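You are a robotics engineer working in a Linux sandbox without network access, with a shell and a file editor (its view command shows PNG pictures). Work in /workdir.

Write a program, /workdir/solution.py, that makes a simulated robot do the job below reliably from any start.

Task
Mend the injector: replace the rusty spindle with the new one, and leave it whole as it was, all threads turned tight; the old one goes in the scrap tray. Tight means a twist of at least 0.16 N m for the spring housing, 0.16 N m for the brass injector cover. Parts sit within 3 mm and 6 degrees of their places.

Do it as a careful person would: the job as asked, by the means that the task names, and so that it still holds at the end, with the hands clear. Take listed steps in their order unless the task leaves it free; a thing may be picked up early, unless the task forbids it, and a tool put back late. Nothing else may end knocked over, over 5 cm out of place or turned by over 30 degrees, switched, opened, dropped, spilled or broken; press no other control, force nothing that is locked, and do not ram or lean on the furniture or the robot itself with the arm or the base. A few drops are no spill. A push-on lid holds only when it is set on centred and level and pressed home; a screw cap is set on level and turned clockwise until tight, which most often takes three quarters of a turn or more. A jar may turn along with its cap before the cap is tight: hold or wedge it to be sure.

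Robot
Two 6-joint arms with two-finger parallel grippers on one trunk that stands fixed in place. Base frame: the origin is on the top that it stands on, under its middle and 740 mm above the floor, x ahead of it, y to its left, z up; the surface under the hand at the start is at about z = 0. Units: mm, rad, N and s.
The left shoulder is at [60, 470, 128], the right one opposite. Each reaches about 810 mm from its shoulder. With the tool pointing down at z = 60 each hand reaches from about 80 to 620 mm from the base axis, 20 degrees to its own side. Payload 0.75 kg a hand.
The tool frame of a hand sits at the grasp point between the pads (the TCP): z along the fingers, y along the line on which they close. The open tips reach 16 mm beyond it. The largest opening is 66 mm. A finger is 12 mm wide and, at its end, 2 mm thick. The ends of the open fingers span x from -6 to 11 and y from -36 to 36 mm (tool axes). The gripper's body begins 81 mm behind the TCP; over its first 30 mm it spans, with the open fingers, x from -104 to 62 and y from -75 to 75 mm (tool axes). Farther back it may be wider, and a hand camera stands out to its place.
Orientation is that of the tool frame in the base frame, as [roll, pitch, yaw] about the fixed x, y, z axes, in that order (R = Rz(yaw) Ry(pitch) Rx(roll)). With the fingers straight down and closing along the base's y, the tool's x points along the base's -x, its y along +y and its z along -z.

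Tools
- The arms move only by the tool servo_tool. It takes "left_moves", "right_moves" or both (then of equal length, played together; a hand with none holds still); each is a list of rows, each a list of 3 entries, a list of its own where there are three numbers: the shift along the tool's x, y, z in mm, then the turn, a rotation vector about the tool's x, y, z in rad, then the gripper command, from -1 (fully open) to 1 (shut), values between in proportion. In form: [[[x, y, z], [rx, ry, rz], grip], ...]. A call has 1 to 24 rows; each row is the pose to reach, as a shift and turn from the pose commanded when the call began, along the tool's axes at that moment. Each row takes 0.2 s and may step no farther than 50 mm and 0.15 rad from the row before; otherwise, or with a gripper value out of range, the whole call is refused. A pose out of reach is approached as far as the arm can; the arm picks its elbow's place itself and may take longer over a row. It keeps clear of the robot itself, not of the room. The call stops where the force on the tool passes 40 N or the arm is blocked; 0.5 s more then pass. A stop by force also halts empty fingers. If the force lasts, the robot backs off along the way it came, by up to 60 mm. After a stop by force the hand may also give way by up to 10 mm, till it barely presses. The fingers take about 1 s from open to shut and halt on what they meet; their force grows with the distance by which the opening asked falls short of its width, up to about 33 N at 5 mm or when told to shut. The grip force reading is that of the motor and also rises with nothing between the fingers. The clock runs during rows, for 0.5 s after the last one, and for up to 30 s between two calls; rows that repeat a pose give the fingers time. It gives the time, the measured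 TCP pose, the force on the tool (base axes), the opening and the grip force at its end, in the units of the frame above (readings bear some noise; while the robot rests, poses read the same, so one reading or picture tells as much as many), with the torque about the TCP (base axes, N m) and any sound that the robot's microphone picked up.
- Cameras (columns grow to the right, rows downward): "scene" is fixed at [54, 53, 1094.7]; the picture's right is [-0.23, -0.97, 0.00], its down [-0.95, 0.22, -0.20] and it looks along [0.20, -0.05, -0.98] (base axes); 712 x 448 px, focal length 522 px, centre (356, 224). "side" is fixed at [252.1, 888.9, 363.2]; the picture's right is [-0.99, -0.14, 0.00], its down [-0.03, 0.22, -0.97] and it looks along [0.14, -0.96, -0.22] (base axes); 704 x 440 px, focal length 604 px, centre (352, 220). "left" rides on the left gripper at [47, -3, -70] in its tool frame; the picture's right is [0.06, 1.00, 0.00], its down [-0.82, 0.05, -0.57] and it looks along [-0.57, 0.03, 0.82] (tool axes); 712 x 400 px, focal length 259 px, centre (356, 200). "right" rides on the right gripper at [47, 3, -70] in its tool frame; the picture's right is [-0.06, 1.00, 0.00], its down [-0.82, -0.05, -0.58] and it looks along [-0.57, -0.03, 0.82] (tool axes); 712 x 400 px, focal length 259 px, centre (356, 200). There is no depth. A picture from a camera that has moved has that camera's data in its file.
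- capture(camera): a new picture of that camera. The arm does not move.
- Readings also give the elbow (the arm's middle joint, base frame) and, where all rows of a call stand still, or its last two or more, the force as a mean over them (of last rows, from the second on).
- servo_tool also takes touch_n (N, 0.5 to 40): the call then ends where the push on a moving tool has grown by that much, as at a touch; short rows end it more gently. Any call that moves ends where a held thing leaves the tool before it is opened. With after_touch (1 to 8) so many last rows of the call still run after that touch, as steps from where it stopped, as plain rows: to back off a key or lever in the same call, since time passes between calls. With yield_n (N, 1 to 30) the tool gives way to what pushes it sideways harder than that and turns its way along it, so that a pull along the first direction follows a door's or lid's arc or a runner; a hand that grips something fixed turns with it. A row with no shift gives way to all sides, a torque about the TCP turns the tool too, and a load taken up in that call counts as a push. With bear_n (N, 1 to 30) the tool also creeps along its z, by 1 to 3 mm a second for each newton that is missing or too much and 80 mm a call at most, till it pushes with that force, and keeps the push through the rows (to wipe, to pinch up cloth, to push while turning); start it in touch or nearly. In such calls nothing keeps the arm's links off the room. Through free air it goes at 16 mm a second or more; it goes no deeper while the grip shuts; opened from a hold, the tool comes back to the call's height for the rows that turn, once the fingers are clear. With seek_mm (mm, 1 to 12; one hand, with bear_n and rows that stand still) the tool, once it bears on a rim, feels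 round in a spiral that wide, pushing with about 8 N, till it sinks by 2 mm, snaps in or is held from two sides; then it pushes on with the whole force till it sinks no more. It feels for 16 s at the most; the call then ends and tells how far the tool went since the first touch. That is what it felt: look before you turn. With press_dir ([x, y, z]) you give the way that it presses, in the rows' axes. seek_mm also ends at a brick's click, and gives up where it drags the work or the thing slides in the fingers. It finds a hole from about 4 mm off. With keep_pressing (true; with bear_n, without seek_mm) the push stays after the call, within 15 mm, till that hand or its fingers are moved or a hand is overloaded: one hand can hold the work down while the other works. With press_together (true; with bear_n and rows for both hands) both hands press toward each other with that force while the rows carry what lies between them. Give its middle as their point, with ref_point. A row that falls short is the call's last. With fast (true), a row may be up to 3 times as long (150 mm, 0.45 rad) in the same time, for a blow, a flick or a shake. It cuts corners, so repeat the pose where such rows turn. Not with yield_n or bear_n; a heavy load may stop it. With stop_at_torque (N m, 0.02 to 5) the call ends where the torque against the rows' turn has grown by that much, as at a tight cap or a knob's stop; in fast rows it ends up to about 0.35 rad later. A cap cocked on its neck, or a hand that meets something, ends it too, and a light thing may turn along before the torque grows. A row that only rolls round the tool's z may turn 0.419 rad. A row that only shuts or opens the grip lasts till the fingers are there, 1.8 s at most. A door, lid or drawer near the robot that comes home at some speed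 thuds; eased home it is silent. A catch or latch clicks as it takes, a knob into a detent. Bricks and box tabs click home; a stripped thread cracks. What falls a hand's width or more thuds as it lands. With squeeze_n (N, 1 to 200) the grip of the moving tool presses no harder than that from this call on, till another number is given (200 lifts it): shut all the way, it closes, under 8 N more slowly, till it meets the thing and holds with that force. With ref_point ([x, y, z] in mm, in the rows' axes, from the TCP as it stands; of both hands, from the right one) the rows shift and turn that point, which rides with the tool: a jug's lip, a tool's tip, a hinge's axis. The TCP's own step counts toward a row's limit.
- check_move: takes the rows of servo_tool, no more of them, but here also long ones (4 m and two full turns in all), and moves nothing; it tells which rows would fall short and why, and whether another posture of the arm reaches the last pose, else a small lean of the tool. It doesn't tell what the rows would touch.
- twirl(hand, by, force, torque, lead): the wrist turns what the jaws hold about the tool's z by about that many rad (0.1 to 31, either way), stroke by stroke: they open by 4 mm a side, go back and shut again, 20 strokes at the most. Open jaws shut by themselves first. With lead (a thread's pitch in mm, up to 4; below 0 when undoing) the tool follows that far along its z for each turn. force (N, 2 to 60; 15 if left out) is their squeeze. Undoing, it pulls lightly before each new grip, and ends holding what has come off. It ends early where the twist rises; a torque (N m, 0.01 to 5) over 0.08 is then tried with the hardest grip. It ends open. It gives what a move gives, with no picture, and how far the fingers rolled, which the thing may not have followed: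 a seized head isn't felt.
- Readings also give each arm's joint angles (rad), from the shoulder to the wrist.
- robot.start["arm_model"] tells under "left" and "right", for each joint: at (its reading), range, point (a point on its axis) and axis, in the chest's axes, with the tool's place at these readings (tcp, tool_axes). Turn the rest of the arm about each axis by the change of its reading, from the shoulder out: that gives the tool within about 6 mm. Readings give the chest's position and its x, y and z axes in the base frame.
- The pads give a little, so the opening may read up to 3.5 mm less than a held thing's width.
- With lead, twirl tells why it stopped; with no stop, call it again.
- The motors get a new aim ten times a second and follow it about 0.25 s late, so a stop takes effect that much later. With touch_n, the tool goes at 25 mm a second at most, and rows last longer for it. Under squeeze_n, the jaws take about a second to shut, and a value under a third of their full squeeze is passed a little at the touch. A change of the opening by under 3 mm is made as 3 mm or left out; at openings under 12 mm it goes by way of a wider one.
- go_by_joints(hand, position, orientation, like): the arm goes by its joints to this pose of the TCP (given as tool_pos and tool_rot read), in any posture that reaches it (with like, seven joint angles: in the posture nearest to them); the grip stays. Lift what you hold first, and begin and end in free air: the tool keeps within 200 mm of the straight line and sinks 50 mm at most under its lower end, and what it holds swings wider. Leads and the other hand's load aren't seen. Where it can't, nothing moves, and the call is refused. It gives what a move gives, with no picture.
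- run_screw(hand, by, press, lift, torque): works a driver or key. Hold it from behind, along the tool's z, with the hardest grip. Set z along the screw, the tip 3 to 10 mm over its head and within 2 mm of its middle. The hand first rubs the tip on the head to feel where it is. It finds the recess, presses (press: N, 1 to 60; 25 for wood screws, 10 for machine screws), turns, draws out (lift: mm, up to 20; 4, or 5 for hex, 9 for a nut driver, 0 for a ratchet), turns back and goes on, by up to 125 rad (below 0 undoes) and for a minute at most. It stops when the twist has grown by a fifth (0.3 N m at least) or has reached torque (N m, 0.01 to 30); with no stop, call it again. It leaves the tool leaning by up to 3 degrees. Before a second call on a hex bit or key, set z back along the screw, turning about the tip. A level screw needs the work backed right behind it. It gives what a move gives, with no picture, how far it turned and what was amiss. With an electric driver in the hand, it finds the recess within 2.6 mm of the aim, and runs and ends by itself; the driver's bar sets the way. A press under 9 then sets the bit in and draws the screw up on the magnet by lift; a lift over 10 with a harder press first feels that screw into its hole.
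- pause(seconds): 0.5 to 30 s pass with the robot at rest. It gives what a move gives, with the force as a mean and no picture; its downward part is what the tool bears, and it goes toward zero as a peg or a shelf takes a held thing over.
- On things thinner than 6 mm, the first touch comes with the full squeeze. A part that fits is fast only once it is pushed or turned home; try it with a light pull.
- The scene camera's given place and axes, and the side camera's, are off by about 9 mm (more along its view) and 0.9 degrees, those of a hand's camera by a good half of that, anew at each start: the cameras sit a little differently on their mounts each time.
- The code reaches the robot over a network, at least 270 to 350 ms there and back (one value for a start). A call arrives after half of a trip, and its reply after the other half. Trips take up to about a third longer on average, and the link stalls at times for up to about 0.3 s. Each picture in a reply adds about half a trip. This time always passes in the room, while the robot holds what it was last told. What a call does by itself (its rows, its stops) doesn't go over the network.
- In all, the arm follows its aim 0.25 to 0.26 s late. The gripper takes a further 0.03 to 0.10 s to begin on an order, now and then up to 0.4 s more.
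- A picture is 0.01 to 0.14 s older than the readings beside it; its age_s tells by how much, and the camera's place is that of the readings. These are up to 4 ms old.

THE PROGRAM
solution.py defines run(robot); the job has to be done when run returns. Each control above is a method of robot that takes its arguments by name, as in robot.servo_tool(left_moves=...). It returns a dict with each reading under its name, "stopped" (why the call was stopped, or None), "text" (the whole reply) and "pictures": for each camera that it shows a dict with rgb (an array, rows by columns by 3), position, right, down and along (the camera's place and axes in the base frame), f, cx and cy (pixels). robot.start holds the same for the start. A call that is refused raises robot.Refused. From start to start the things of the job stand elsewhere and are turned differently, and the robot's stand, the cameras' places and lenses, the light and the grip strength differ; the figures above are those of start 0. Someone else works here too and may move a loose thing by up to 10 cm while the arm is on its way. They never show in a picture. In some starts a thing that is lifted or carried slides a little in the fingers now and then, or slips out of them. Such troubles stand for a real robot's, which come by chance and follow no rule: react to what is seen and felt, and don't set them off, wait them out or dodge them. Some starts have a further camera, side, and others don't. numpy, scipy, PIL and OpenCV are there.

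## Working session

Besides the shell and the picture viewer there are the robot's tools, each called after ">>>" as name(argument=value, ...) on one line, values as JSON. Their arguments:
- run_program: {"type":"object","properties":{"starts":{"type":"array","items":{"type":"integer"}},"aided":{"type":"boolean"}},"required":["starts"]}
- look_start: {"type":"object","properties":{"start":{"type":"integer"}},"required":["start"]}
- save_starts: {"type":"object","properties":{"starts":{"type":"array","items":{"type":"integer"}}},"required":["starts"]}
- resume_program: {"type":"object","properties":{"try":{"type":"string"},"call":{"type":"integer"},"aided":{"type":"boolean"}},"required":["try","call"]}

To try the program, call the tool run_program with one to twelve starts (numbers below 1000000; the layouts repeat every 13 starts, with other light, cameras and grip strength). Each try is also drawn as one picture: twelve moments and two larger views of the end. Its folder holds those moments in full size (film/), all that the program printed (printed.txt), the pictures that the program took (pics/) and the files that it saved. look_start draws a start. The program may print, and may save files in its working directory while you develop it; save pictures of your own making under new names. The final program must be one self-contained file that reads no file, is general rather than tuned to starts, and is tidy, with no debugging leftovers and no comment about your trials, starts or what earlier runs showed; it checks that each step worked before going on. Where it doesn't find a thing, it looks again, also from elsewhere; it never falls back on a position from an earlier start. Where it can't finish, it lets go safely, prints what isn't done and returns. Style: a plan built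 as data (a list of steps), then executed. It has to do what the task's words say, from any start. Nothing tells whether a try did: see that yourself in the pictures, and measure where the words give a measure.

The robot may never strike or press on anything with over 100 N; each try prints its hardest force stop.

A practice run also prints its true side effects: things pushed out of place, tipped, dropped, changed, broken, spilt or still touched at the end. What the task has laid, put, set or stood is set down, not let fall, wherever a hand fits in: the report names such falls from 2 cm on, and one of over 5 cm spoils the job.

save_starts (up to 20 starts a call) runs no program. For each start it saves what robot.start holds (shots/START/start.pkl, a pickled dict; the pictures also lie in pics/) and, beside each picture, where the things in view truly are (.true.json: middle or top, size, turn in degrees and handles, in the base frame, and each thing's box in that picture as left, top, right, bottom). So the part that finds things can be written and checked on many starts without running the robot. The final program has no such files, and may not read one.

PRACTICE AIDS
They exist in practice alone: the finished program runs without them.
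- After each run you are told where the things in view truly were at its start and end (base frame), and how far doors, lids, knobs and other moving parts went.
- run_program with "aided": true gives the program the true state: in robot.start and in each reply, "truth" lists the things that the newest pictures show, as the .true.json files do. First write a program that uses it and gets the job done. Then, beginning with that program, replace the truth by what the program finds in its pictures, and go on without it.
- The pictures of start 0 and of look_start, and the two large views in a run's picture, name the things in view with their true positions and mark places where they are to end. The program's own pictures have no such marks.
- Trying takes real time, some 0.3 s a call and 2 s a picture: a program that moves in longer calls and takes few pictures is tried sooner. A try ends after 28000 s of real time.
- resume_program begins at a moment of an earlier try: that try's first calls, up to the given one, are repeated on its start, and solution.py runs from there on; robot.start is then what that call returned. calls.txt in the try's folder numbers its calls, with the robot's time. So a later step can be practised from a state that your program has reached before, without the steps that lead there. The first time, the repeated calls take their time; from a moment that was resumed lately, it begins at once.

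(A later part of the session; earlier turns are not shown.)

```bash
cd /workdir && cat src/25_fit.py src/30_arm.py
```

```text
# ---------------------------------------------------------------- outlines

class Shape:
    """What a thing looks like in its own frame: round drums (low z, high z, radius), circles and straight edges."""

    def __init__(self, step, drums=(), circles=(), edges=()):
        self.step = step
        self.drums = np.array(drums, float).reshape(-1, 3)
        points, tangents = [np.zeros((0, 3))], [np.zeros((0, 3))]
        for x, y, z, radius in circles:
            out = ring(1, 0, count=max(int(2 * np.pi * radius / step), 10))
            points.append([x, y, z] + radius * out)
            tangents.append(np.cross(EZ, out))
        for a, b in np.array(edges, float).reshape(-1, 2, 3):
            points.append(np.linspace(a, b, int(length(b - a) / step) + 2))
            tangents.append(np.tile(unit(b - a), (len(points[-1]), 1)))
        self.points, self.tangents = np.vstack(points), np.vstack(tangents)

    def hides(self, points, eye):
        """Which of the points (own frame) it hides from the eye."""
        low, high, radius = self.drums.T[:, :, None]
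        ray = eye - points
        rise = np.where(np.abs(ray[:, 2]) < 1e-6, 1e-6, ray[:, 2])
        ends = np.array([(low + 0.3 - points[:, 2]) / rise, (high - 0.3 - points[:, 2]) / rise])
        first, last = np.maximum(ends.min(0), 0), np.minimum(ends.max(0), 1)
        x, y = points[:, 0], points[:, 1]
        nearest = np.clip(-(x * ray[:, 0] + y * ray[:, 1]) / (length(ray[:, :2]) ** 2 + 1e-9), first, last)
        return ((first < last) & (np.hypot(x + nearest * ray[:, 0], y + nearest * ray[:, 1]) < radius - 0.3)).any(0)

    def outline(self, eye):
        """Points and tangents of the edges that an eye (own frame) sees."""
        points, tangents = [self.points], [self.tangents]
        distance, bearing = length(eye[:2]), np.arctan2(eye[1], eye[0])
        for (low, high, radius), side in itertools.product(self.drums, (1, -1)):
            if distance > radius + 5 and high - low > 3:
                heights = np.linspace(low + 1, high - 1, int((high - low) / self.step) + 1)
                points.append(radius * heading(bearing + side * np.arccos(radius / distance)) + heights[:, None] * EZ)
                tangents.append(np.tile(EZ, (len(heights), 1)))
        points, tangents = np.vstack(points), np.vstack(tangents)
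        seen = ~self.hides(points, eye)
        return points[seen], tangents[seen]


def traced(shape, pose, view, solids):
    """The outline's points that a view shows, with their pixels and the normals there."""
    points, tangents = shape.outline(pose.inner(view.camera.p))
    places = pose.outer(points)
    pixels = view.project(places)
    along = view.project(pose.outer(points + 0.5 * tangents)) - pixels
    seen = (sample(view.clear, pixels) > 0) & (view.camera.inner(places)[:, 2] > 20)
    seen[seen] = ~solids.hide(places[seen], view.camera.p)
    return points[seen], pixels[seen], unit(along[seen])[:, ::-1] * [1, -1]


@dataclass
class Fit:
    pose: Pose
    support: float
    extent: int


def fit_outline(shape, pose, views, solids, frame, freedom, rounds=7):
    """Move a shape from a first guess to where its outline lies on the views' edges.

    freedom is the expected error of the guess, as shifts along and turns about the axes of frame."""
    free = np.flatnonzero(freedom)
    sizes = np.array(freedom, float)[free]
    local = frame.inverse() @ pose

    def posed(scaled):
        change = np.zeros(6)
        change[free] = scaled * sizes
        return frame @ Pose(change[:3], turn(change[3:])) @ local

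    def measure(scaled, offsets, blur):
        """For each outline point, how the freedoms move it along its normal, and the edges along that normal."""
        now, nudged = posed(scaled), [posed(scaled + 0.01 * e) for e in np.eye(len(free))]
        slopes, strengths = [], []
        for view in views:
            points, pixels, normals = traced(shape, now, view, solids)
            slopes.append(np.array([((view.project(other.outer(points)) - pixels) * normals).sum(1) / 0.01
                                    for other in nudged]).T)
            across = pixels[:, None] + offsets[:, None] * normals[:, None]
            strengths.append(view.edge_strength(across, normals[:, None], blur))
        return np.vstack(slopes), np.vstack(strengths)

    scaled = np.zeros(len(free))
    slopes = measure(scaled, np.zeros(1), 0.8)[0]
    if len(slopes) < 12:
        return Fit(pose, 0.0, len(slopes))
    sway = np.sqrt((slopes ** 2).mean(0))
    gap = 1.0
    while np.prod(2 * np.round(2.2 * sway / gap) + 1) > 6000:
        gap *= 1.2
    trials = grid(*[spread(2.2, gap / max(s, 1e-6)) for s in sway])
    reach = np.ceil(min(np.abs(slopes).sum(1).max() * 2.5, 90)) + 1
    slopes, strengths = measure(scaled, spread(reach, 1), 0.8 if gap < 2 else 2.0)
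    keep = np.arange(0, len(slopes), len(slopes) // 500 + 1)
    columns = np.clip(np.round(trials @ slopes[keep].T) + reach, 0, 2 * reach).astype(int)
    scaled = trials[np.argmax(strengths[keep, columns].mean(1) - 0.004 * (trials ** 2).sum(1))]
    offsets = spread(5, 0.5)
    for slack in np.maximum(np.geomspace(2.0, 0.5, rounds), 0.7):
        slopes, strengths = measure(scaled, offsets, 0.8)
        if len(slopes) < 12:
            return Fit(pose, 0.0, len(slopes))
        before, middle, after = strengths[:, :-2], strengths[:, 1:-1], strengths[:, 2:]
        peaks = middle * (middle > before) * (middle >= after)
        places = offsets[1:-1] + 0.25 * (after - before) / np.maximum(2 * middle - before - after, 1e-6) * (peaks > 0)
        weights = peaks ** 2 * np.exp(-0.5 * (places / slack) ** 2)
        weights /= weights.sum(1, keepdims=True) + 0.04
        trust = min(1.0, 150 / len(slopes))
        normal = trust * (slopes.T * weights.sum(1)) @ slopes + np.eye(len(free))
        scaled = scaled + np.linalg.solve(normal, trust * slopes.T @ (weights * places).sum(1) - scaled)
    return Fit(posed(scaled), float(weights.sum(1).mean()), len(slopes))

# ---------------------------------------------------------------- the arm

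UPPER_ARM = np.array([59.55, 0.0, 300.0])
FOREARM = 300.0
HAND = 199.75
JOINT_LOW = np.array([-1.334, -1.7, 0.45, -2.9, 0.3, -2.98])
JOINT_HIGH = np.array([1.334, 1.17, 3.0, 2.9, 2.13, 2.98])
# How far a joint's command is ahead of the joint while it slides backward or forward.
LAG_BACK = np.array([-2.0, -24.0, -6.5, -3.0, -4.0, -3.0]) * 1e-3
LAG_FORTH = np.array([2.0, 3.0, 6.5, 3.0, 4.0, 3.0]) * 1e-3
FULL_OPENING = 66.0


def arm_frames(q):
    """Elbow, wrist and tool pose for the joint angles q, seen from the shoulder."""
    R = about_z(q[0]) @ about_y(q[1])
    elbow = R @ UPPER_ARM
    R = R @ about_y(q[2])
    wrist = elbow + R[:, 2] * FOREARM
    R = R @ about_z(q[3]) @ about_y(q[4]) @ about_z(q[5])
    return elbow, wrist, Pose(wrist + R[:, 2] * HAND, R)


def joints_for(tool):
    """Joint angles (elbow up, wrist bent forward) for a tool pose seen from the shoulder."""
    wrist = tool.p - tool.axis * HAND
    upper, crook = length(UPPER_ARM), np.arctan2(UPPER_ARM[0], UPPER_ARM[2])
    cosine = np.clip((wrist @ wrist - upper ** 2 - FOREARM ** 2) / (2 * upper * FOREARM), -1, 1)
    bend = np.arccos(cosine)
    waist = np.arctan2(wrist[1], wrist[0])
    shoulder = (np.arctan2(np.hypot(*wrist[:2]), wrist[2]) - crook
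                - np.arctan2(FOREARM * np.sin(bend), upper + FOREARM * cosine))
    M = (about_z(waist) @ about_y(shoulder + bend + crook)).T @ tool.R
    return np.array([waist, shoulder, bend + crook, np.arctan2(M[1, 2], M[0, 2]),
                     np.arccos(np.clip(M[2, 2], -1, 1)), np.arctan2(M[2, 1], -M[2, 0])])


def within_limits(q):
    return bool(np.all((q > JOINT_LOW) & (q < JOINT_HIGH)))


def picture_pose(picture):
    axes = np.array([picture["right"], picture["down"], picture["along"]], float).T
    return Pose(np.array(picture["position"], float), Rotation.from_matrix(axes).as_matrix())


class Arm:
    """One arm.  Poses given to it and taken from it are true ones, as far as it is calibrated."""

    # Expected size of the errors: joint zeros, camera turn, camera shift, base lean, base shift.
    ERROR_SIZES = np.array([0.02] + [0.04] * 4 + [0.02] + [0.01] * 3 + [7.0] * 3 + [0.003] * 2 + [30.0] * 2)
    TIP = (3, 0, 16)

    def __init__(self, robot, side):
        self.robot, self.side = robot, side
        self.shoulder = np.array(robot.start["chest position"]) + robot.start["arm_model"][side]["point"][1]
        self.errors = np.zeros(len(self.ERROR_SIZES))
        self.wood = None
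        self.lag = np.zeros(6)
        self.opening = FULL_OPENING
        self.read(robot.start)
        self.mount = self.read_tool().inverse() @ picture_pose(robot.start["pictures"][side])
        self.home = self.q.copy()
        self.shunned = []

    # -- where it is

    def read(self, reply):
        self.reply = reply
        self.q = joints_for(self.read_tool().moved(-self.shoulder))
        self.width = float(reply[self.side + "_grip_width"])

    def read_tool(self):
        return Pose(np.array(self.reply[self.side + "_tool_pos"], float),
                    Rotation.from_euler("xyz", self.reply[self.side + "_tool_rot"]).as_matrix())

    def base(self, errors=None):
        errors = self.errors if errors is None else errors
        return Pose(self.shoulder + [errors[14], errors[15], 0], turn([errors[12], errors[13], 0]))

    def tool_at(self, q, errors=None):
        errors = self.errors if errors is None else errors
        return self.base(errors) @ arm_frames(q + errors[:6])[2]

    def camera_at(self, q, errors=None):
        errors = self.errors if errors is None else errors
        return self.tool_at(q, errors) @ Pose(self.mount.p + errors[9:12], turn(errors[6:9]) @ self.mount.R)

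    @property
    def tool(self):
        return self.tool_at(self.q)

    def joints(self, tool):
        return joints_for(self.base().inverse() @ tool) - self.errors[:6]

    def twist(self):
        """The torque read about the tool's z."""
        return float(np.array(self.reply[self.side + "_wrist_torque"]) @ self.tool.axis)

    def look(self):
        picture = self.robot.capture(camera=self.side)["pictures"][self.side]
        q = joints_for((picture_pose(picture) @ self.mount.inverse()).moved(-self.shoulder))
        view = View(picture, self.camera_at(q))
        view.arm, view.q, view.tool = self, q, self.tool_at(q)
        view.hide_fingers(self.width)
        return view

    # -- moving

    def send(self, aims, free=True, **options):
        """Command a run of joint angles.  In free air the lag is known to stay within its band."""
        start = self.q + self.lag
        origin = arm_frames(start)[2].inverse()
        grip = float(np.clip(1 - 2 * self.opening / FULL_OPENING, -1, 1))
        poses = [origin @ arm_frames(aim)[2] for aim in aims]
        turns = [turn_of(pose.R) for pose in poses]
        rows = [[pose.p.tolist(), vector.tolist(), grip] for pose, vector in zip(poses, turns)]
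        self.read(self.robot.servo_tool(**{self.side + "_moves": rows}, **options))
        stopped = self.reply["stopped"]
        self.lag = aims[-1] - self.q
        if stopped:
            self.lag = np.zeros(6)
        elif free:
            self.lag = np.clip(self.lag, LAG_BACK, LAG_FORTH)
        return stopped

    def follow(self, path, pace, free=True):
        """Run along a path of joint angles at up to pace mm a row, leading each joint by its friction."""
        path = np.vstack([self.q, path])
        poses = [arm_frames(q)[2] for q in path]
        gaps = [max(length(b.p - a.p), 300 * length(turn_of(a.R.T @ b.R)), 1e-6)
                for a, b in zip(poses, poses[1:])]
        way = np.r_[0, np.cumsum(gaps)]
        count = int(np.ceil(way[-1] / pace))
        marks = np.arange(1, count + 1) * way[-1] / count
        if count > 2:
            marks = np.r_[marks[0] / 3, marks[:-1], way[-1] - marks[0] / 3, way[-1]]
        points = np.array([np.interp(marks, way, column) for column in path.T]).T
        for chunk in np.array_split(points, -(-len(points) // 24)):
            lag, last, aims = self.lag, self.q, []
            moving = np.abs(chunk - self.q).max(0) > 4e-4
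            for q in chunk:
                ahead = np.where(q > last, LAG_FORTH, LAG_BACK)
                lag = np.where(moving, lag + np.clip(400 * np.abs(q - last), 0, 1) * (ahead - lag), lag)
                aims.append(q + lag)
                last = q
            stopped = self.send(self.thinned(aims), free)
            if stopped:
                raise Trouble(f"the {self.side} arm was stopped: {stopped}")
            if free and length(arm_frames(self.q)[2].p - arm_frames(last)[2].p) > 30:
                raise Trouble(f"the {self.side} arm fell short")

    def thinned(self, aims):
        """The aims, with a halfway point before the first if that is too long a step."""
        step = arm_frames(self.q + self.lag)[2].inverse() @ arm_frames(aims[0])[2]
        if len(aims) < 24 and (length(step.p) > 40 or length(turn_of(step.R)) > 0.12):
            return [(self.q + self.lag + aims[0]) / 2] + aims
        return aims

    def line(self, start, goal):
        """Joint angles along the straight line between two tool poses."""
        vector = turn_of(goal.R @ start.R.T)
        count = int(max(length(goal.p - start.p) / 12, length(vector) / 0.08)) + 1
        return np.array([self.joints(Pose(start.p + (goal.p - start.p) * k, turn(vector * k) @ start.R))
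                         for k in np.arange(1, count + 1) / count])

    def glide(self, goal, pace=12, free=True):
        path = self.line(self.tool, goal)
        if np.abs(np.diff(np.vstack([self.q, path]), axis=0)).max() > 0.5:
            raise Trouble(f"the {self.side} arm cannot go straight there")
        self.follow(path, pace, free)

    def settle(self, goal, point=(0, 0, 16), across=0.6, along=1.2, lean=0.015, tries=7):
        """Nudge single joints till a point of the tool (in its frame) is where the goal pose has it."""
        target = goal.outer(point)
        scale = np.array([across, across, along, lean, lean, 0.05])

        def miss(q):
            tool = self.tool_at(q)
            return np.r_[target - tool.outer(point), turn_of(goal.R @ tool.R.T)] / scale

        for _ in range(tries):
            error = miss(self.q)
            if length(error[:2]) < 1 and np.abs(error[2:]).max() < 1:
                return True
            effect = np.array([error - miss(self.q + 1e-3 * e) for e in np.eye(6)]).T / 1e-3
            options = []
            for chosen in itertools.product([False, True], repeat=6):
                chosen = np.array(chosen)
                if chosen.any():
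                    step = np.zeros(6)
                    step[chosen] = np.linalg.lstsq(effect[:, chosen], error, rcond=None)[0]
                    slack = np.where(step > 0, LAG_FORTH, LAG_BACK) - self.lag
                    scatter = chosen * (1.2e-3 + 0.1 * np.abs(slack)) * length(effect.T)
                    options.append((np.sum((error - effect @ step) ** 2) + np.sum(scatter ** 2),
                                    step + chosen * slack))
            change = min(options, key=lambda option: option[0])[1]
            count = int(np.abs(change).max() / 0.03) + 2
            if self.send([self.q + self.lag + change * (k + 1) / count for k in range(count)]):
                raise Trouble(f"the {self.side} arm was stopped: {self.reply['stopped']}")
        return length(miss(self.q)[:3]) < 2

    def lower(self, goal, pace):
        """Go down to a pose at which the load comes to rest, and on while the joints' friction holds the hand up."""
        beyond = 3.0
        for _ in range(3):
            before = self.tool.p[2]
            self.glide(goal.moved(-beyond * EZ), pace, free=False)
            short = self.tool.p[2] - goal.p[2]
            if short < 1.5 or before - self.tool.p[2] < 0.7:
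                break
            beyond += min(short, 8)

    def relax(self):
        """Stop pressing on whatever the hand touches."""
        self.send([self.q + (LAG_BACK + LAG_FORTH) / 4] * 2, free=False)

    def grip(self, opening):
        self.opening = min(opening, FULL_OPENING)
        self.send([self.q + self.lag] * 2, free=False)

    def roll(self, angle, step=0.3, **options):
        """Turn the last joint alone to an angle; tells why it stopped short, if it did."""
        start = self.q + self.lag
        count = min(int(abs(angle - start[5]) / step) + 1, 24)
        return self.send(np.linspace(start, np.r_[start[:5], angle], count + 1)[1:], free=False, **options)
```

```bash
cd /workdir && cat src/40_things.py src/50_find.py
```

```text
# ---------------------------------------------------------------- the things

PLAY = 14.0  # how much wider than a part the fingers open

# Tints: weights of redness and blueness against the bench's wood, and the range over which the tint sets in.
PALE, LIGHT_WOOD, BLUE = (-1, 1, 0.3, 0.48), (-1, 1, 0.2, 0.34), (-1, 1, 0.75, 1.0)
RED, RUST, BRASS, BRONZE = (1, 0, 0.3, 0.45), (1, 0, 0.08, 0.22), (0, -1, 0.1, 0.35), (1, -1, 0.1, 0.3)


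def rectangle(a, b, z, cut):
    """The four edges of a level rectangle with half sides a and b, without its corners."""
    return ([((cut - a, side * b, z), (a - cut, side * b, z)) for side in (1, -1)]
            + [((side * a, cut - b, z), (side * a, b - cut, z)) for side in (1, -1)])


def yawed(pose, count, span=2 * np.pi):
    return [standing(0, 0, yaw=span * k / count) @ pose for k in range(count)]


@dataclass(eq=False)
class Thing:
    """Its outline, its convex pieces, the points (core) that show its tint, and the ways it rests at the origin."""
    name: str
    shape: Shape
    pieces: list
    tint: tuple
    core: np.ndarray
    rests: list
    cell: float
    height: float

    def middle(self, pose):
        return pose.outer([0, 0, self.height / 2])


@dataclass(eq=False)
class Grip:
    """A way to hold a part: its pose in the tool frame, its width between the fingers, and how ill it is liked."""
    hold: Pose
    width: float
    handicap: float = 0.0

    @property
    def opening(self):
        return min(self.width + PLAY, FULL_OPENING)


class Part(Thing):
    """A round part of the injector, with its foot at the origin.

    seat is the foot's height when the part is in place and mouth the height where it starts to go on.  The pad
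    point of the tool takes it at one of the heights holds, best at the first.  It lies with its middle at the
    height lying[0], tipped by the angle lying[1]."""

    def __init__(self, name, drums, rims, tint, seat, mouth, pad, holds, lying, threaded=False):
        height, widest = max(z for z, _ in rims), max(radius for _, _, radius in drums)
        core = [[0, 0, z] for low, high, _ in drums for z in np.linspace(low, high, 3)]
        core += [point for low, high, radius in drums if radius > 6
                 for point in ring(0.75 * radius, (low + high) / 2, count=5)]
        tipped = about_y(-lying[1])
        super().__init__(name, Shape(widest / 11, drums, [(0, 0, z, radius) for z, radius in rims]),
                         [drum(radius, low, high) for low, high, radius in drums], tint, np.array(core),
                         [standing(0, 0)] + yawed(Pose(lying[0] * EZ - tipped[:, 2] * height / 2, tipped), 24),
                         max(2.5, widest / 4.5), height)
        self.seat, self.mouth, self.pad, self.holds, self.threaded = seat, mouth, np.array(pad), holds, threaded
        self.stands_firm = drums[0][2] > widest / 2
        self.grips = sorted((Grip(self.held(z, slant), self.diameter(z), 2 * rank + 4 * abs(slant) + (slant > 0))
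                             for rank, z in enumerate(holds) for slant in spread(1.8, 0.15)),
                            key=lambda grip: grip.handicap)

    def diameter(self, z):
        return 2 * max(radius for low, high, radius in self.shape.drums if low <= z <= high)

    def skin(self):
        """Points all over it."""
        return np.vstack([ring(share * radius, z, count=count) for low, high, radius in self.shape.drums
                          for z in np.linspace(low, high, 4) for share, count in ((0, 1), (1, 8))])

    def held(self, height, slant):
        """Its pose in the tool frame when it is taken at a height, with its axis slanting from the fingers."""
        R = DOWN @ about_y(-slant)
        return Pose(self.pad - R[:, 2] * height, R)

    def resting(self, place, R):
        """Its pose with the axes R when it touches the level of a place, with its middle over the place."""
        lowest = (np.vstack(self.pieces) @ R[2]).min()
        return Pose(np.r_[place[:2] - R[:2, 2] * self.height / 2, place[2] - lowest], R)


STAND = Thing(
    "injector",
    Shape(2.5, [(61, 72, 23.6), (74, 82, 20.1), (84, 90.5, 13.8)],
          [(0, 0, 93.8, 5.6), (0, 0, 90.4, 3.3), (0, 0, 92.4, 13.7), (0, 0, 82, 20), (0, 0, 73.5, 20.2)]
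          + [(x, 0, 66, 7) for x in (-42, 42)] + [(x, y, 14, 5.4) for x in (-62, 62) for y in (-37, 37)],
          rectangle(70, 44.6, 10, 4) + rectangle(56, 23.1, 61, 17)),
    [grid((-70, 70), (-45, 45), (0, 14)), grid((-56, 56), (-23, 23), (0, 66)), grid((-9, 9), (-50, 50), (52, 70)),
     drum(23.6, 60, 73), drum(20, 70, 84), drum(13.8, 80, 94)],
    RUST, grid((-50, -20, 20, 50), (-37, 37), [10]), yawed(standing(0, 0), 24, np.pi), 4.0, 94)
TRAY = Thing(
    "scrap tray", Shape(3, edges=rectangle(64.5, 49.5, 24.2, 10)),
    [grid((x - 3, x + 3), (-50, 50), (0, 28)) for x in (-62, 62)]
    + [grid((-65, 65), (y - 3, y + 3), (0, 28)) for y in (-47, 47)] + [grid((-65, 65), (-50, 50), (0, 4))],
    RED, grid((-52, 0, 52), (-37, 0, 37), [15]), yawed(standing(0, 0), 24, np.pi), 4.0, 28)
BLOCK = Thing(
    "spindle block", Shape(3, circles=[(x, 0, 30, 4) for x in (-25, 25)], edges=rectangle(55, 25, 29.5, 3)),
    [grid((-55, 55), (-25, 25), (0, 30))],
    LIGHT_WOOD, grid((-48, -12, 12, 48), (-18, 18), [30]), yawed(standing(0, 0), 24, np.pi), 4.0, 30)
LEAFLET = Thing(
    "leaflet",
    Shape(8, edges=[((-210, y, z), (210, y, z)) for y, z in ((-96, 4), (57, 265))]
          + [((x, -96, 4), (x, 57, 265)) for x in (-210, 210)]),
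    [np.array([(x, y, z) for x in (-210, 210) for y, z in ((-98, 0), (55, 266), (62, 266), (97, 0))])],
    PALE, np.array([(x, -96 + 153 * k, 265 * k) for x in (-195, -100, 0, 100, 195) for k in (0.06, 0.35, 0.65, 0.94)]),
    yawed(standing(0, 0), 90), 8.0, 265)
TRAY_FLOOR = 4.0
# Places on the tray's floor and on the stand's plate where a part can come to rest.
LEDGES = {TRAY: grid(spread(48, 3), spread(33, 3), [TRAY_FLOOR]), STAND: grid(spread(66, 3), spread(42, 3), [10])}
THREAD_LENGTH, THREAD_TURNS = 5.0, 3.0

WIDE_PAD, TIP_PAD = (0, 0, 3), (3, 0, 11.5)
COVER = Part("brass injector cover", [(1, 56, 23.9), (56, 77, 24.2)], [(1, 23.9), (77, 24), (80, 21.7)],
             BRASS, 74, 148, WIDE_PAD, (61, 48), (24, np.pi / 2), threaded=True)
HOUSING = Part("spring housing", [(1.5, 61, 18.1), (61, 64, 15.6)], [(1.5, 18), (61, 18.2), (64, 15.6)],
               PALE, 84, 141, WIDE_PAD, (47, 38), (18, np.pi / 2), threaded=True)
COLLAR = Part("bronze spring collar", [(0.8, 9.4, 10.6)], [(0.8, 10.5), (10, 10.6), (9.2, 5.4)],
              BRONZE, 130, 139, TIP_PAD, (7.5, 5.5), (10.6, np.pi / 2))
SPRING = Part("blue pressure spring", [(1.6, 22.8, 9.7)], [(1.6, 9.6), (23.4, 9.7), (22.6, 6.1)],
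              BLUE, 105, 139, TIP_PAD, (12.5,), (9.7, np.pi / 2))
RUSTY_SPINDLE, NEW_SPINDLE = (
    Part(name, [(1, 30, 3), (30.5, 40.5, 10), (40.5, 73, 4.9)],
         [(1, 2.8), (30.5, 10), (40.5, 10), (41, 4.9), (73, 4.9), (75, 3.3)],
         tint, 64, 94, TIP_PAD, (54, 62, 69, 37), (10.4, 1.728))
    for name, tint in (("rusty spindle", RUST), ("new spindle", PALE)))

INJECTOR_PARTS = (RUSTY_SPINDLE, SPRING, COLLAR, HOUSING, COVER)

# The robot's own trunk and arm bases.
ROBOT_PIECES = [drum(72, 0, 60), drum(60, 60, 120), np.vstack([ring(50, 120), ring(50, 640, x=-200)])] + [
    piece for y in (470, -470) for piece in (drum(120, 0, 25, 60, y), drum(70, 0, 170, 60, y))]


# ---------------------------------------------------------------- finding things

SEEN = 0.45


def is_upright(pose):
    return pose.axis[2] > 0.9


def fit_resting(thing, pose, views, solids, slack, rounds=7):
    """Fit a thing that rests near the given pose, within about slack mm."""
    size = length(thing.shape.points - [0, 0, thing.height / 2]).max()
    freedom = [slack, slack, 0.7 if len(views) > 1 else 0.1, 0, 0, 0]
    if not is_upright(pose):
        freedom[4:] = 0.02 * (len(views) > 1), slack / size
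    elif not isinstance(thing, Part):
        freedom[5] = slack / size
    frame = Pose(thing.middle(pose), about_z(np.arctan2(pose.axis[1], pose.axis[0])))
    return fit_outline(thing.shape, pose, views, solids, frame, freedom, rounds)


def tint_shown(thing, pose, views, solids):
    """The share of the thing's core that has its tint in the views."""
    places = pose.outer(thing.core)
    shown = weight = 0.0
    for view in views:
        pixels = view.project(places)
        free = sample(view.clear, pixels) * ~solids.hide(places, view.camera.p)
        shown, weight = shown + free @ view.tinted(thing.tint, sample(view.rgb, pixels)), weight + free.sum()
    return shown / (weight + 1)


def tinted_poses(thing, rests, views, solids, centre, radius, count=30):
    """Resting poses around a centre where the views agree best on the thing's tint."""
    size, corner = (int(2 * radius / thing.cell),) * 2, np.asarray(centre[:2], float) - radius
    images = [np.uint8(np.dstack([view.tinted(thing.tint, view.rgb), view.clear])
                       * (50 + 150 * view.uncovered(solids, 0))[..., None]) for view in views]
    layers, found = {}, []
    for rest in rests:
        score = 0
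        for x, y, z in np.round(rest.outer(thing.core) / thing.cell).astype(int):
            if z not in layers:
                total = sum(view.plan_view(image * view.uncovered(solids, z * thing.cell)[..., None],
                                           corner, size, thing.cell, z * thing.cell) / np.float32(200)
                            for view, image in zip(views, images))
                layers[z] = total[..., 0] / (total[..., 1] + 0.5)
            score = score + np.roll(layers[z], (-y, -x), (0, 1)) / len(thing.core)
        score = cv2.blur(score, (3, 3))
        score -= cv2.blur(score, (31, 31))
        peaks = np.argwhere((score == cv2.dilate(score, np.ones((7, 7)))) & (score > 0.04))
        found += [(score[v, u], rest.moved(np.r_[corner + thing.cell * np.array([u, v]), 0])) for v, u in peaks]
    chosen = []
    for _, pose in sorted(found, key=lambda item: -item[0]):
        alike = [other for other in chosen if length(thing.middle(pose) - thing.middle(other)) < 8 * thing.cell]
        if (len(alike) < 6 and all(length(turn_of(pose.R @ other.R.T)) > 0.4 for other in alike)
                and solids.distance(thing.middle(pose)) > 0):
            chosen.append(pose)
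        if len(chosen) == count:
            break
    return chosen


def edged_poses(thing, views, solids, places, count=4):
    """Resting poses at the places whose outlines lie best on the edges in the nearest views."""
    middle = places.mean(0)
    nearest = sorted(views, key=lambda view: length(view.camera.p - middle))[:4]
    found = []
    for rest in thing.rests:
        score, extent = np.zeros(len(places)), 20
        for view in nearest:
            points, _, normals = traced(thing.shape, rest.moved(middle), view, solids)
            some = slice(None, None, len(points) // 50 + 1)
            pixels = view.project(rest.outer(points[some]) + places[:, None])
            score += view.edge_strength(pixels, normals[some], 2.0).sum(1)
            extent += pixels.shape[1]
        found.append((score.max() / extent, rest.moved(places[score.argmax()])))
    return [pose for _, pose in sorted(found, key=lambda item: -item[0])[:count]]


def best_of(thing, guesses, views, solids):
    """The pose near one of the guesses in which the views show a thing, or None."""
    def merit(fit):
        return (fit.support * fit.extent / (fit.extent + 40)
                * min(1.0, 0.4 + 3 * tint_shown(thing, fit.pose, views, solids)))

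    fits = []
    for pose in guesses:
        clearest = sorted(views, key=lambda view: -len(traced(thing.shape, pose, view, solids)[0])
                          / length(view.camera.p - pose.p))
        fits.append(fit_resting(thing, pose, clearest[:4], solids, 1.5 * thing.cell, rounds=3))
    fits = [fit_resting(thing, fit.pose, views, solids, thing.cell) for fit in sorted(fits, key=merit)[-3:]]
    best = max(fits, key=merit, default=None)
    trace("search", thing.name, [(thing.middle(f.pose).round(), round(f.support, 2), round(merit(f), 2)) for f in fits])
    return best.pose if best and merit(best) > 0.4 else None


def bare_places(views, centre, radius=400, cell=2.0):
    """Points around a centre with bare bench all round them: only there do two views show the same grain."""
    size, corner = (int(2 * radius / cell),) * 2, np.asarray(centre[:2], float) - radius
    grains = []
    for view in views:
        grey = np.log(cv2.cvtColor(view.rgb, cv2.COLOR_RGB2GRAY) + np.float32(20))
        flat = view.plan_view(cv2.GaussianBlur(grey, (0, 0), 0.7), corner, size, cell)
        grain = cv2.GaussianBlur(flat, (0, 0), 1.0) - cv2.GaussianBlur(flat, (0, 0), 4.0)
        usable = cv2.erode(view.plan_view(view.clear, corner, size, cell), np.ones((17, 17)))
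        grains.append((view.camera.p, grain, usable / np.sqrt(cv2.blur(grain * grain, (13, 13)) + 1e-5)))
    agreement = np.zeros(size, np.float32)
    for (eye_a, grain_a, weight_a), (eye_b, grain_b, weight_b) in itertools.combinations(grains, 2):
        if length(eye_a - eye_b) > 80:
            agreement = np.maximum(agreement, cv2.blur(grain_a * grain_b, (13, 13)) * weight_a * weight_b)
    room = cv2.distanceTransform(cv2.medianBlur((agreement > 0.75).astype(np.uint8), 7), cv2.DIST_L2, 5) * cell
    rows, columns = np.nonzero(room[::5, ::5] > 25)
    return np.c_[corner + 5 * cell * np.c_[columns, rows], np.zeros(len(rows))], room[::5, ::5][rows, columns]
```

```bash
cd /workdir && cat src/60_space.py src/70_bench.py
```

```text
# ---------------------------------------------------------------- room for the hand

TRAVEL_FLOOR = 80.0  # no loose thing is taller
TRAVEL_ROOM = 15.0
FELT = 4.0  # the last of a held part's way down, which is not planned but felt
YAWS = np.arange(24) * np.pi / 12

# Balls (x, y, z, radius) round the gripper's rail, its two camera housings and the wrist, in the tool frame.
BODY_BALLS = ([(x, y, -92, 20) for x in (-20, 20) for y in (-64, -32, 0, 32, 64)]
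              + [(48, 0, -86, 24), (42, 0, -115, 26), (-55, 0, -110, 30)]
              + [(x, y, z, 30) for x, z in ((-95, -125), (-75, -155)) for y in (-15, 15)]
              + [(0, 0, z, 45) for z in (-130, -165, -200)])


def hand_balls(opening):
    finger = [(x, y, 16.5 - 58.5 * k, 0.5) for k in np.linspace(0, 1, 10)
              for x in np.linspace(-2 - 28 * k, 8 + 12 * k, 4) for y in (0, 2.5 + 12.5 * k)]
    finger = np.array(finger + [(x, 12, -62, 20) for x in (-14, 10)]) + [0, opening / 2, 0, 0]
    return np.vstack([finger, finger * [1, -1, 1, 1], BODY_BALLS])


def spins(pose):
    """The poses of a round part that look like the given one and have a level y axis."""
    if is_upright(pose):
        return [Pose(pose.p, about_z(yaw)) for yaw in YAWS]
    side = unit(np.cross(EZ, pose.axis))
    return [Pose(pose.p, np.c_[np.cross(y, pose.axis), y, pose.axis]) for y in (side, -side)]


class Space:
    """Where an arm can be among the solids, with its fingers at an opening and a load (points, tool frame)."""

    def __init__(self, arm, solids, opening, load=()):
        self.arm, self.solids = arm, solids
        self.balls = np.vstack([hand_balls(opening)] + [np.r_[point, 0] for point in load])

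    def gaps(self, q, floor=0.0):
        """How far each ball of the hand and the arm is from the solids and from the floor."""
        elbow, wrist, tool = arm_frames(q + self.arm.errors[:6])
        links = np.vstack([0.65 * elbow, 0.82 * elbow, np.linspace(elbow, wrist, 8)])
        centres = self.arm.base().outer(np.vstack([tool.outer(self.balls[:, :3]), links]))
        radii = np.r_[self.balls[:, 3], [45] * len(links)]
        return np.minimum(self.solids.distance(centres), centres[:, 2] - floor) - radii

    @staticmethod
    def strain(q):
        """How awkward a posture is."""
        tightness = np.maximum(0.3 - np.minimum(q - JOINT_LOW, JOINT_HIGH - q), 0).sum()
        return 5 * tightness + abs(q[3]) + 0.5 * abs(q[5]) + 3 * max(0.8 - q[4], 0)

    def cost(self, tool):
        """How awkward and crowded it is to come straight down to a tool pose; infinite if it cannot be done."""
        strain = crowding = 0.0
        for rise in (0, 20, 45, 90):
            q = self.arm.joints(tool.moved(EZ * rise))
            gaps = self.gaps(q) if within_limits(q) else np.array([-1])
            if gaps.min() < 0:
                return np.inf
            strain = strain or self.strain(q)
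            crowding = max(crowding, np.log1p(np.exp(-gaps / 4).sum()))
        troubles = sum(1 + (length(turn_of(tool.R @ other.R.T)) < 0.5)
                       for other in self.arm.shunned if length(tool.p - other.p) < 20)
        return strain + 2 * crowding + 2 * troubles

    def above(self, tool):
        """The lowest pose straight above a tool pose that has room to travel."""
        best, most = tool, -np.inf
        for rise in range(0, 220, 5):
            q = self.arm.joints(tool.moved(EZ * rise))
            if rise and not within_limits(q):
                break
            room = self.gaps(q, TRAVEL_FLOOR).min()
            if room > most + 0.5:
                best, most = tool.moved(EZ * rise), room
            if room >= TRAVEL_ROOM:
                break
        return best

    def route(self, goal):
        """Joint angles from here to a tool pose: the shoulder lifts the hand as far as the way across needs."""
        start, end = self.arm.q, self.arm.joints(goal)
        best, most = None, 4.0
        for lift in np.outer([0, 0.05, 0.1, 0.17, 0.25, 0.35, 0.5], np.eye(6)[1]):
            across = np.linspace(start - lift, end - lift, 20)
            room = min(self.gaps(q, TRAVEL_FLOOR).min() for q in across)
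            if room > most:
                best, most = np.vstack([across, end]), room
            if room > TRAVEL_ROOM - 4:
                break
        if best is None or not within_limits(end):
            raise Trouble(f"there is no clear way for the {self.arm.side} arm")
        return best

    def viewpoints(self, target, height, count, lean_cost):
        """Tool poses, with the fingertips no lower than a height, that show a point from different sides."""
        options = []
        for yaw, lean, rise in itertools.product(YAWS, (0, -0.45, 0.45, -0.9, 0.9), (0, 35, 80)):
            R = about_z(yaw) @ about_y(lean) @ DOWN
            tool = Pose(target - R[:, 2] * (16 + (height + rise - target[2]) / np.cos(lean)), R)
            q = self.arm.joints(tool)
            if within_limits(q) and self.gaps(q, TRAVEL_FLOOR).min() > TRAVEL_ROOM - 2:
                eye = self.arm.camera_at(q).p
                cost = 8 * self.strain(q) + 1.5 * rise + lean_cost * lean ** 2
                options.append((eye, cost + 150 * self.solids.hide(target[None], eye)[0], tool))
        chosen = []
        while options and len(chosen) < count:
            merits = [min([length(eye - other) for other, _, _ in chosen], default=0) - cost
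                      for eye, cost, _ in options]
            chosen.append(options.pop(int(np.argmax(merits))))
        return sorted((tool for _, _, tool in chosen), key=lambda tool: self.arm.joints(tool)[5])


class Station:
    """The poses that a part may have at one end of a move, and what it costs an arm to be within a slack above."""

    def __init__(self, arm, solids, poses, slack=0.0):
        self.arm, self.solids, self.poses, self.slack = arm, solids, poses, slack
        self.known = {}

    def costs(self, grip):
        if grip not in self.known:
            space, tool = Space(self.arm, self.solids, grip.opening), grip.hold.inverse()
            self.known[grip] = [space.cost(pose.moved(self.slack * EZ) @ tool) for pose in self.poses]
        return self.known[grip]

    def cost(self, grip):
        return min(self.costs(grip))

    def pose(self, grip):
        return self.poses[np.argmin(self.costs(grip))]


def best_grip(grips, first, second):
    """The least cost of moving a part between two stations, and the grip for that (None if there is none)."""
    least, best = np.inf, None
    for grip in grips:
        if grip.handicap < least and grip.handicap + first.cost(grip) < least:
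            cost = grip.handicap + first.cost(grip) + second.cost(grip)
            if cost < least:
                least, best = cost, grip
    return least, best


# ---------------------------------------------------------------- seeing and handling

# Joint angles of the left arm from which its camera sees the bench; the right arm mirrors them.
FAN = [(-0.25, -0.3, 1.55, 0, 1.9, 0), (-0.7, -0.6, 1.75, 0, 2.0, 0), (-1.28, -0.35, 1.6, 0, 2.1, 0),
       (-1.3, -0.1, 1.35, 0, 1.9, -0.9), (-1.25, 0.25, 0.9, 0.3, 1.85, -1.3), (-1.3, 0.35, 0.7, 0, 2.1, 0),
       (-0.95, 0.3, 0.8, 0, 2.0, 0.8), (-0.8, 0.1, 1.1, -0.15, 1.6, 1.9), (-0.45, -0.1, 1.35, 0.3, 1.65, 1.6),
       (-0.8, -0.2, 1.45, 0, 2.1, 0), (-0.65, -0.3, 1.3, -0.4, 2.1, -0.3)]
FAN_HEIGHT = 320.0


class Bench:
    """What is known of the things on the bench, and the moves that find, take and place them.

    arms[0] is the arm that works on the injector; arm is the one in use.  part is what that one holds, grip
    tells how, and bias is the error in depth that its camera makes on the held part."""

    def __init__(self, robot):
        self.arms = [Arm(robot, side) for side in ("left", "right")]
        self.poses = {}
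        self.last_seen = {}
        self.ruled_out = []
        self.survey_views = []
        self.bare = self.aim = None
        self.part = self.grip = self.bias = None

    def solids(self, *without):
        return Solids(ROBOT_PIECES + [pose.outer(piece) for thing, pose in self.poses.items()
                                      if thing not in without for piece in thing.pieces])

    def seat(self, part, height=None):
        """The part's pose on the injector's axis: where it comes to rest by itself, or at a height."""
        rest = part.seat + THREAD_LENGTH * part.threaded
        return standing(*self.poses[STAND].p[:2], rest if height is None else height)

    def on_injector(self, thing):
        foot = self.poses[thing].p
        return length(foot[:2] - self.poses[STAND].p[:2]) < 8 and foot[2] > 50

    # -- moving

    def space(self):
        load = self.grip.hold.outer(self.part.skin()) if self.part else ()
        return Space(self.arm, self.solids(self.part), max(self.arm.width, self.arm.opening), load)

    def rise(self):
        for _ in range(3):
            goal = self.space().above(self.arm.tool)
            if goal.p[2] < self.arm.tool.p[2] + 1:
                break
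            self.arm.glide(goal.moved(EZ * (6 if self.part else 2)), 8)

    def travel(self, goal):
        self.rise()
        self.arm.follow(self.space().route(goal), 20 if self.part else 32)

    def open_wide(self):
        if not self.part and self.arm.opening < FULL_OPENING:
            self.rise()
            self.arm.grip(FULL_OPENING)

    def go_home(self):
        self.open_wide()
        self.travel(self.arm.tool_at(self.arm.home))

    def use(self, arm):
        """Put an arm to work and the other one out of its way."""
        if arm is not self.arm:
            self.go_home()
            self.arm = arm
        if arm.wood is None:
            arm.glide(arm.tool.moved(EZ * max(FAN_HEIGHT - arm.tool.p[2], 1)), 25)
            views = self.survey_views + self.fan()
            if not calibrate(arm, views):
                raise Trouble(f"the {arm.side} camera cannot make out the bench")
            self.survey_views = views

    # -- looking

    def fan(self):
        self.open_wide()
        mirror = np.sign(self.arm.shoulder[1]) ** np.array([1, 0, 0, 1, 0, 1])
        views = []
        for q in FAN:
            self.travel(self.arm.tool_at(q * mirror))
            views.append(self.arm.look())
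        return views

    def look_around(self, target, height, count, lean_cost=500):
        self.open_wide()
        tools = self.space().viewpoints(target, height, count, lean_cost)
        views = []
        for tool in tools[::-1] if self.arm.q[5] > 0 else tools:
            self.travel(tool)
            views.append(self.arm.look())
        return views

    def refit(self, thing, views, slack):
        """Correct a thing's pose by the views, if they show it about there."""
        fit = fit_resting(thing, self.poses[thing], views, self.solids(thing), slack)
        trace("refit", thing.name, fit.pose.p, fit.pose.p - self.poses[thing].p, fit.support, fit.extent)
        if fit.support > SEEN:
            self.poses[thing] = fit.pose
        return fit.support > SEEN

    def lose(self, thing):
        self.last_seen[thing] = thing.middle(self.poses.pop(thing))

    def search(self, thing, views, centre, radius):
        """Look for a thing in the views, within about a radius of a centre."""
        if not views:
            return False
        solids = self.solids(thing)
        guesses = [pose for pose in tinted_poses(thing, thing.rests, views, solids, centre, radius)
                   if all(length(thing.middle(pose) - place) > 8 for place in self.ruled_out)]
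        if thing in self.last_seen and isinstance(thing, Part):
            guesses.append(self.seat(thing))
            for holder in filter(self.poses.get, LEDGES):
                places = self.poses[holder].outer(LEDGES[holder])
                guesses += edged_poses(thing, views, self.solids(thing, holder), places)
        pose = best_of(thing, guesses, views, solids)
        if pose:
            self.poses[thing] = pose
        return pose is not None

    def find(self, thing):
        """Unless its place is known, look for a thing ever farther from where it was last seen."""
        if thing in self.poses:
            return
        centre = np.r_[self.last_seen.get(thing, self.poses[STAND].p)[:2], 0]
        views = self.look_around(centre, 170, 4, 100)
        if self.search(thing, views, centre, 250):
            return
        for yaw in YAWS[::4]:
            views += self.look_around(centre + 150 * heading(yaw), 170, 2, 200)
        if self.search(thing, views, centre, 380):
            return
        for arm in [self.arm] if self.part else self.arms:
            self.use(arm)
            if self.search(thing, self.fan(), centre, 650):
                return
        raise Trouble(f"the {thing.name} is nowhere to be seen")

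    def notice(self, views):
        """Follow the loose things that the views show to have been moved."""
        for thing, pose in list(self.poses.items()):
            if thing not in (STAND, self.part) and not self.on_injector(thing):
                fit = fit_resting(thing, pose, views, self.solids(thing), 2, rounds=3)
                trace("notice", thing.name, fit.support, fit.extent)
                if fit.extent > 100 and fit.support < SEEN - 0.1:
                    self.search(thing, views, thing.middle(pose), 140 + thing.height)

    def inspect(self, thing):
        """Make sure from close by that a thing is where it is thought to be; gives the views."""
        pose = self.poses[thing]
        top = pose.outer(np.vstack(thing.pieces)).max(0)[2]
        views = self.look_around(np.r_[thing.middle(pose)[:2], top], max(top + 22, TRAVEL_FLOOR + 20), 3)
        if not views or not self.refit(thing, views, 3):
            self.lose(thing)
            if not self.search(thing, views, self.last_seen[thing], 220):
                self.ruled_out.append(self.last_seen[thing])
            raise Trouble(f"the {thing.name} is not where it was")
        self.notice(views)
        return views

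    # -- holding

    def drop_if_gone(self):
        """Forget the held part if it has left the fingers."""
        if self.part and self.arm.width < 0.5 * self.grip.width:
            self.poses[self.part] = self.arm.tool @ self.grip.hold
            self.lose(self.part)
            self.part = None

    def check_grip(self):
        part = self.part
        self.drop_if_gone()
        if not self.part:
            raise Trouble(f"the {part.name} has left the fingers")

    def hold_seen(self):
        """The part's pose in the tool frame as a new picture shows it, or None."""
        view = self.arm.look()
        guess, pad = view.tool @ self.grip.hold.moved(self.bias), view.tool @ Pose(self.part.pad, np.eye(3))
        near, far = (fit_outline(self.part.shape, guess, [view], self.solids(self.part), pad, freedom)
                     for freedom in ([2, 0.7, 2, 0.02, 0.06, 0], [4, 0.7, 7, 0.02, 0.2, 0]))
        fit = far if far.support > near.support + 0.05 else near
        trace("measure", self.part.name, (view.tool.inverse() @ fit.pose).p - self.bias, np.degrees(turn_of((view.tool.inverse() @ fit.pose).R @ self.grip.hold.R.T)), [round(f.support, 2) for f in (near, far)], fit.extent)
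        return view.tool.inverse() @ fit.pose if fit.support > SEEN - 0.1 else None

    def measure(self):
        """See how the part sits in the fingers now."""
        self.check_grip()
        seen = self.hold_seen()
        if seen:
            self.grip = Grip(seen.moved(-self.bias), self.grip.width)
        self.poses[self.part] = self.arm.tool @ self.grip.hold

    def tool_for(self, pose):
        """The tool pose that puts the held part at a pose."""
        return pose @ self.grip.hold.inverse()

    # -- taking

    def reach_round(self, part, tool, grip):
        """Bring the open fingers down round a part, following it in the picture."""
        arm, self.aim = self.arm, tool
        self.travel(self.space().above(tool))
        arm.grip(grip.opening)
        top = self.poses[part].outer(part.skin()).max(0)[2]
        for rise in (top + 6 - tool.outer(arm.TIP)[2], 0):
            arm.glide(tool.moved(EZ * rise), 8)
            before = self.poses[part].p
            if not self.refit(part, [arm.look()], 1.5):
                self.lose(part)
                raise Trouble(f"the {part.name} is no longer there")
            tool = tool.moved(self.poses[part].p - before)
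            arm.settle(tool.moved(EZ * rise), part.pad, across=1.0)

    def close_on(self, part, grip):
        self.arm.grip(0)
        trace("closed", part.name, self.arm.width)
        if abs(self.arm.width + 1 - grip.width) > 3.5:
            raise Trouble(f"the fingers did not close properly on the {part.name}")

    def take(self, part, goals):
        """Take a loose part up with a grip that suits one of the goal poses."""
        self.inspect(part)
        arm, solids = self.arm, self.solids(part)
        start = Station(arm, solids, spins(self.poses[part]))
        grip = best_grip(part.grips, start, Station(arm, solids, goals, FELT))[1]
        if not grip:
            raise Trouble(f"there is no way to take the {part.name}")
        trace("  way", arm.side, grip.handicap, start.cost(grip), arm.joints(start.pose(grip) @ grip.hold.inverse()))
        self.reach_round(part, start.pose(grip) @ grip.hold.inverse(), grip)
        known = arm.tool.inner(part.middle(self.poses[part]))
        self.close_on(part, grip)
        self.part, self.grip, self.bias = part, grip, np.zeros(3)
        seen = self.hold_seen()
        if seen:
            sight = unit(known - arm.mount.p)
            self.bias = sight * np.clip(sight @ (part.middle(seen) - known), -3, 3)
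            self.grip = Grip(seen.moved(-self.bias), grip.width)
            trace("bias", part.name, self.bias, part.middle(seen) - known)
        self.rise()
        self.measure()

    # -- placing

    def placing(self, goals):
        return Station(self.arm, self.solids(self.part), goals, FELT)

    def carry(self, goals):
        """Carry the part to above the goal pose that suits the hand best, and tell which one that is."""
        station = self.placing(goals)
        if station.cost(self.grip) == np.inf:
            raise Trouble(f"the hand has no room to place the {self.part.name}")
        goal = station.pose(self.grip)
        self.aim = self.tool_for(goal)
        self.travel(self.space().above(self.aim))
        self.measure()
        return goal

    def let_go(self):
        self.poses[self.part] = self.arm.tool @ self.grip.hold
        self.part = None
        self.arm.relax()
        self.arm.grip(self.grip.opening)

    def set_down(self, goals, holder=None):
        """Set the part down gently in one of the goal poses, which may be in a holder."""
        arm, part = self.arm, self.part
        goal = self.carry(goals)
        if holder and not self.refit(holder, [arm.look()], 2):
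            self.lose(holder)
            raise Trouble(f"the {holder.name} is no longer there")
        arm.glide(self.tool_for(goal.moved(14 * EZ)), 10)
        self.measure()
        arm.settle(self.tool_for(goal.moved(10 * EZ)), self.grip.hold.p, across=2.0, along=2.0)
        arm.lower(self.tool_for(goal), 2.5)
        self.check_grip()
        trace("down", part.name, arm.tool.outer(self.grip.hold.p) - goal.p)
        self.let_go()
        place = np.r_[part.middle(self.poses[part])[:2], 0]
        self.poses[part] = max((rest.moved(place) for rest in part.rests), key=lambda rest: rest.axis @ goal.axis)
        self.rise()

    def free_spots(self, part):
        """Bare places within the working arm's reach, the handiest first."""
        points, room = self.bare
        gaps = self.solids(part).distance(points + 20 * EZ)
        x, y, _ = self.arms[0].base().inner(points).T
        reach = np.hypot(x, y)
        usable = (gaps > 28) & (reach < 620) & (np.abs(np.arctan2(y, x)) < JOINT_HIGH[0] - 0.04)
        merit = (1.5 * np.minimum(gaps, 80) + 0.5 * np.minimum(room, 70) - 0.5 * length(points - self.poses[STAND].p)
                 + 0.7 * np.minimum(reach, 300) - 0.5 * np.maximum(reach, 480))
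        if NEW_SPINDLE in self.poses and part is not NEW_SPINDLE:
            merit += 0.7 * np.minimum(length(points - self.poses[NEW_SPINDLE].p), 220)
        spots = []
        for point in points[usable][np.argsort(-merit[usable])]:
            if all(length(point - spot) > 22 for spot in spots):
                spots.append(point)
        return spots

    def resting_places(self, part, rests, cost_of):
        """Sets of like poses in which a part can rest on the handiest free places, the cheapest first."""
        solids, skin, options = self.solids(part), part.skin(), []
        for spot in self.free_spots(part):
            choices = [spins(rest.moved(spot)) for rest in rests if solids.distance(rest.outer(skin) + spot).min() > 15]
            costs = [cost_of(poses) for poses in choices]
            if min(costs, default=np.inf) < np.inf:
                options.append((min(costs) + 0.3 * len(options), choices[np.argmin(costs)]))
            if len(options) == 8:
                break
        return [poses for _, poses in sorted(options, key=lambda option: option[0])]

    def leaves_room(self, part, pose):
        """Whether the new spindle can still be taken to its seat while a part rests at a pose."""
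        if part is NEW_SPINDLE or NEW_SPINDLE not in self.poses or self.on_injector(NEW_SPINDLE):
            return True
        solids = Solids(self.solids(NEW_SPINDLE, *INJECTOR_PARTS[:3], part).pieces
                        + [pose.outer(piece) for piece in part.pieces])
        start = Station(self.arms[0], solids, spins(self.poses[NEW_SPINDLE]))
        end = Station(self.arms[0], solids, spins(self.seat(NEW_SPINDLE)), FELT)
        return best_grip(NEW_SPINDLE.grips, start, end)[1] is not None

    def parking(self, part, grip):
        """Poses on a free place in which the hand can leave a part; standing, if it can."""
        solids = self.solids(part)
        for rests in [part.rests[:1]] * part.stands_firm + [part.rests[1::2]]:
            places = self.resting_places(part, rests, lambda poses: Station(self.arm, solids, poses, FELT).cost(grip))
            if places:
                return next((poses for poses in places if self.leaves_room(part, poses[0])), places[0])
        raise Trouble(f"there is no free place for the {part.name}")

    def park(self):
        """Leave the held part on a free place."""
        part = self.part
        self.set_down(self.parking(part, self.grip))
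        if not self.refit(part, [self.arm.look()], 3):
            self.inspect(part)

    def bring_near(self, part, goals, receiver, gone=()):
        """See to it that an arm can take a part to one of the goal poses, once the things named as gone are so.

        Where it cannot, the part is first laid down elsewhere, by either arm."""
        if self.part:
            self.park()
        self.find(part)
        now, then = self.solids(part), self.solids(part, *gone)
        end = Station(receiver, then, goals, FELT)

        def onward(poses):
            return best_grip(part.grips, Station(receiver, then, poses), end)[0]

        if onward(spins(self.poses[part])) < np.inf:
            return
        for arm in self.arms:
            start = Station(arm, now, spins(self.poses[part]))
            grips = [grip for grip in part.grips if start.cost(grip) < np.inf]

            def both_moves(poses):
                cost = best_grip(grips, start, Station(arm, now, poses, FELT))[0]
                return cost + onward(poses) if cost < np.inf else cost

            places = self.resting_places(part, part.rests[1::2], both_moves) if grips else []
            if places:
                trace("relay", arm.side, places[0][0].p, places[0][0].axis, both_moves(places[0]))
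                self.use(arm)
                self.take(part, places[0])
                return self.set_down(places[0])
        self.lose(part)
        raise Trouble(f"the {part.name} is out of reach")

    def fetch(self, part, goals, arms):
        """Have a part in the hand of one of the arms, held so that it can go to one of the goal poses."""
        if self.part and self.arm in arms and self.placing(goals).cost(self.grip) < np.inf:
            return
        for arm in arms:
            end = Station(arm, self.solids(part), goals, FELT)
            if any(end.cost(grip) < np.inf for grip in part.grips):
                self.bring_near(part, goals, arm)
                self.use(arm)
                return self.take(part, goals)
        raise Trouble(f"no hand can bring the {part.name} to its place")
```

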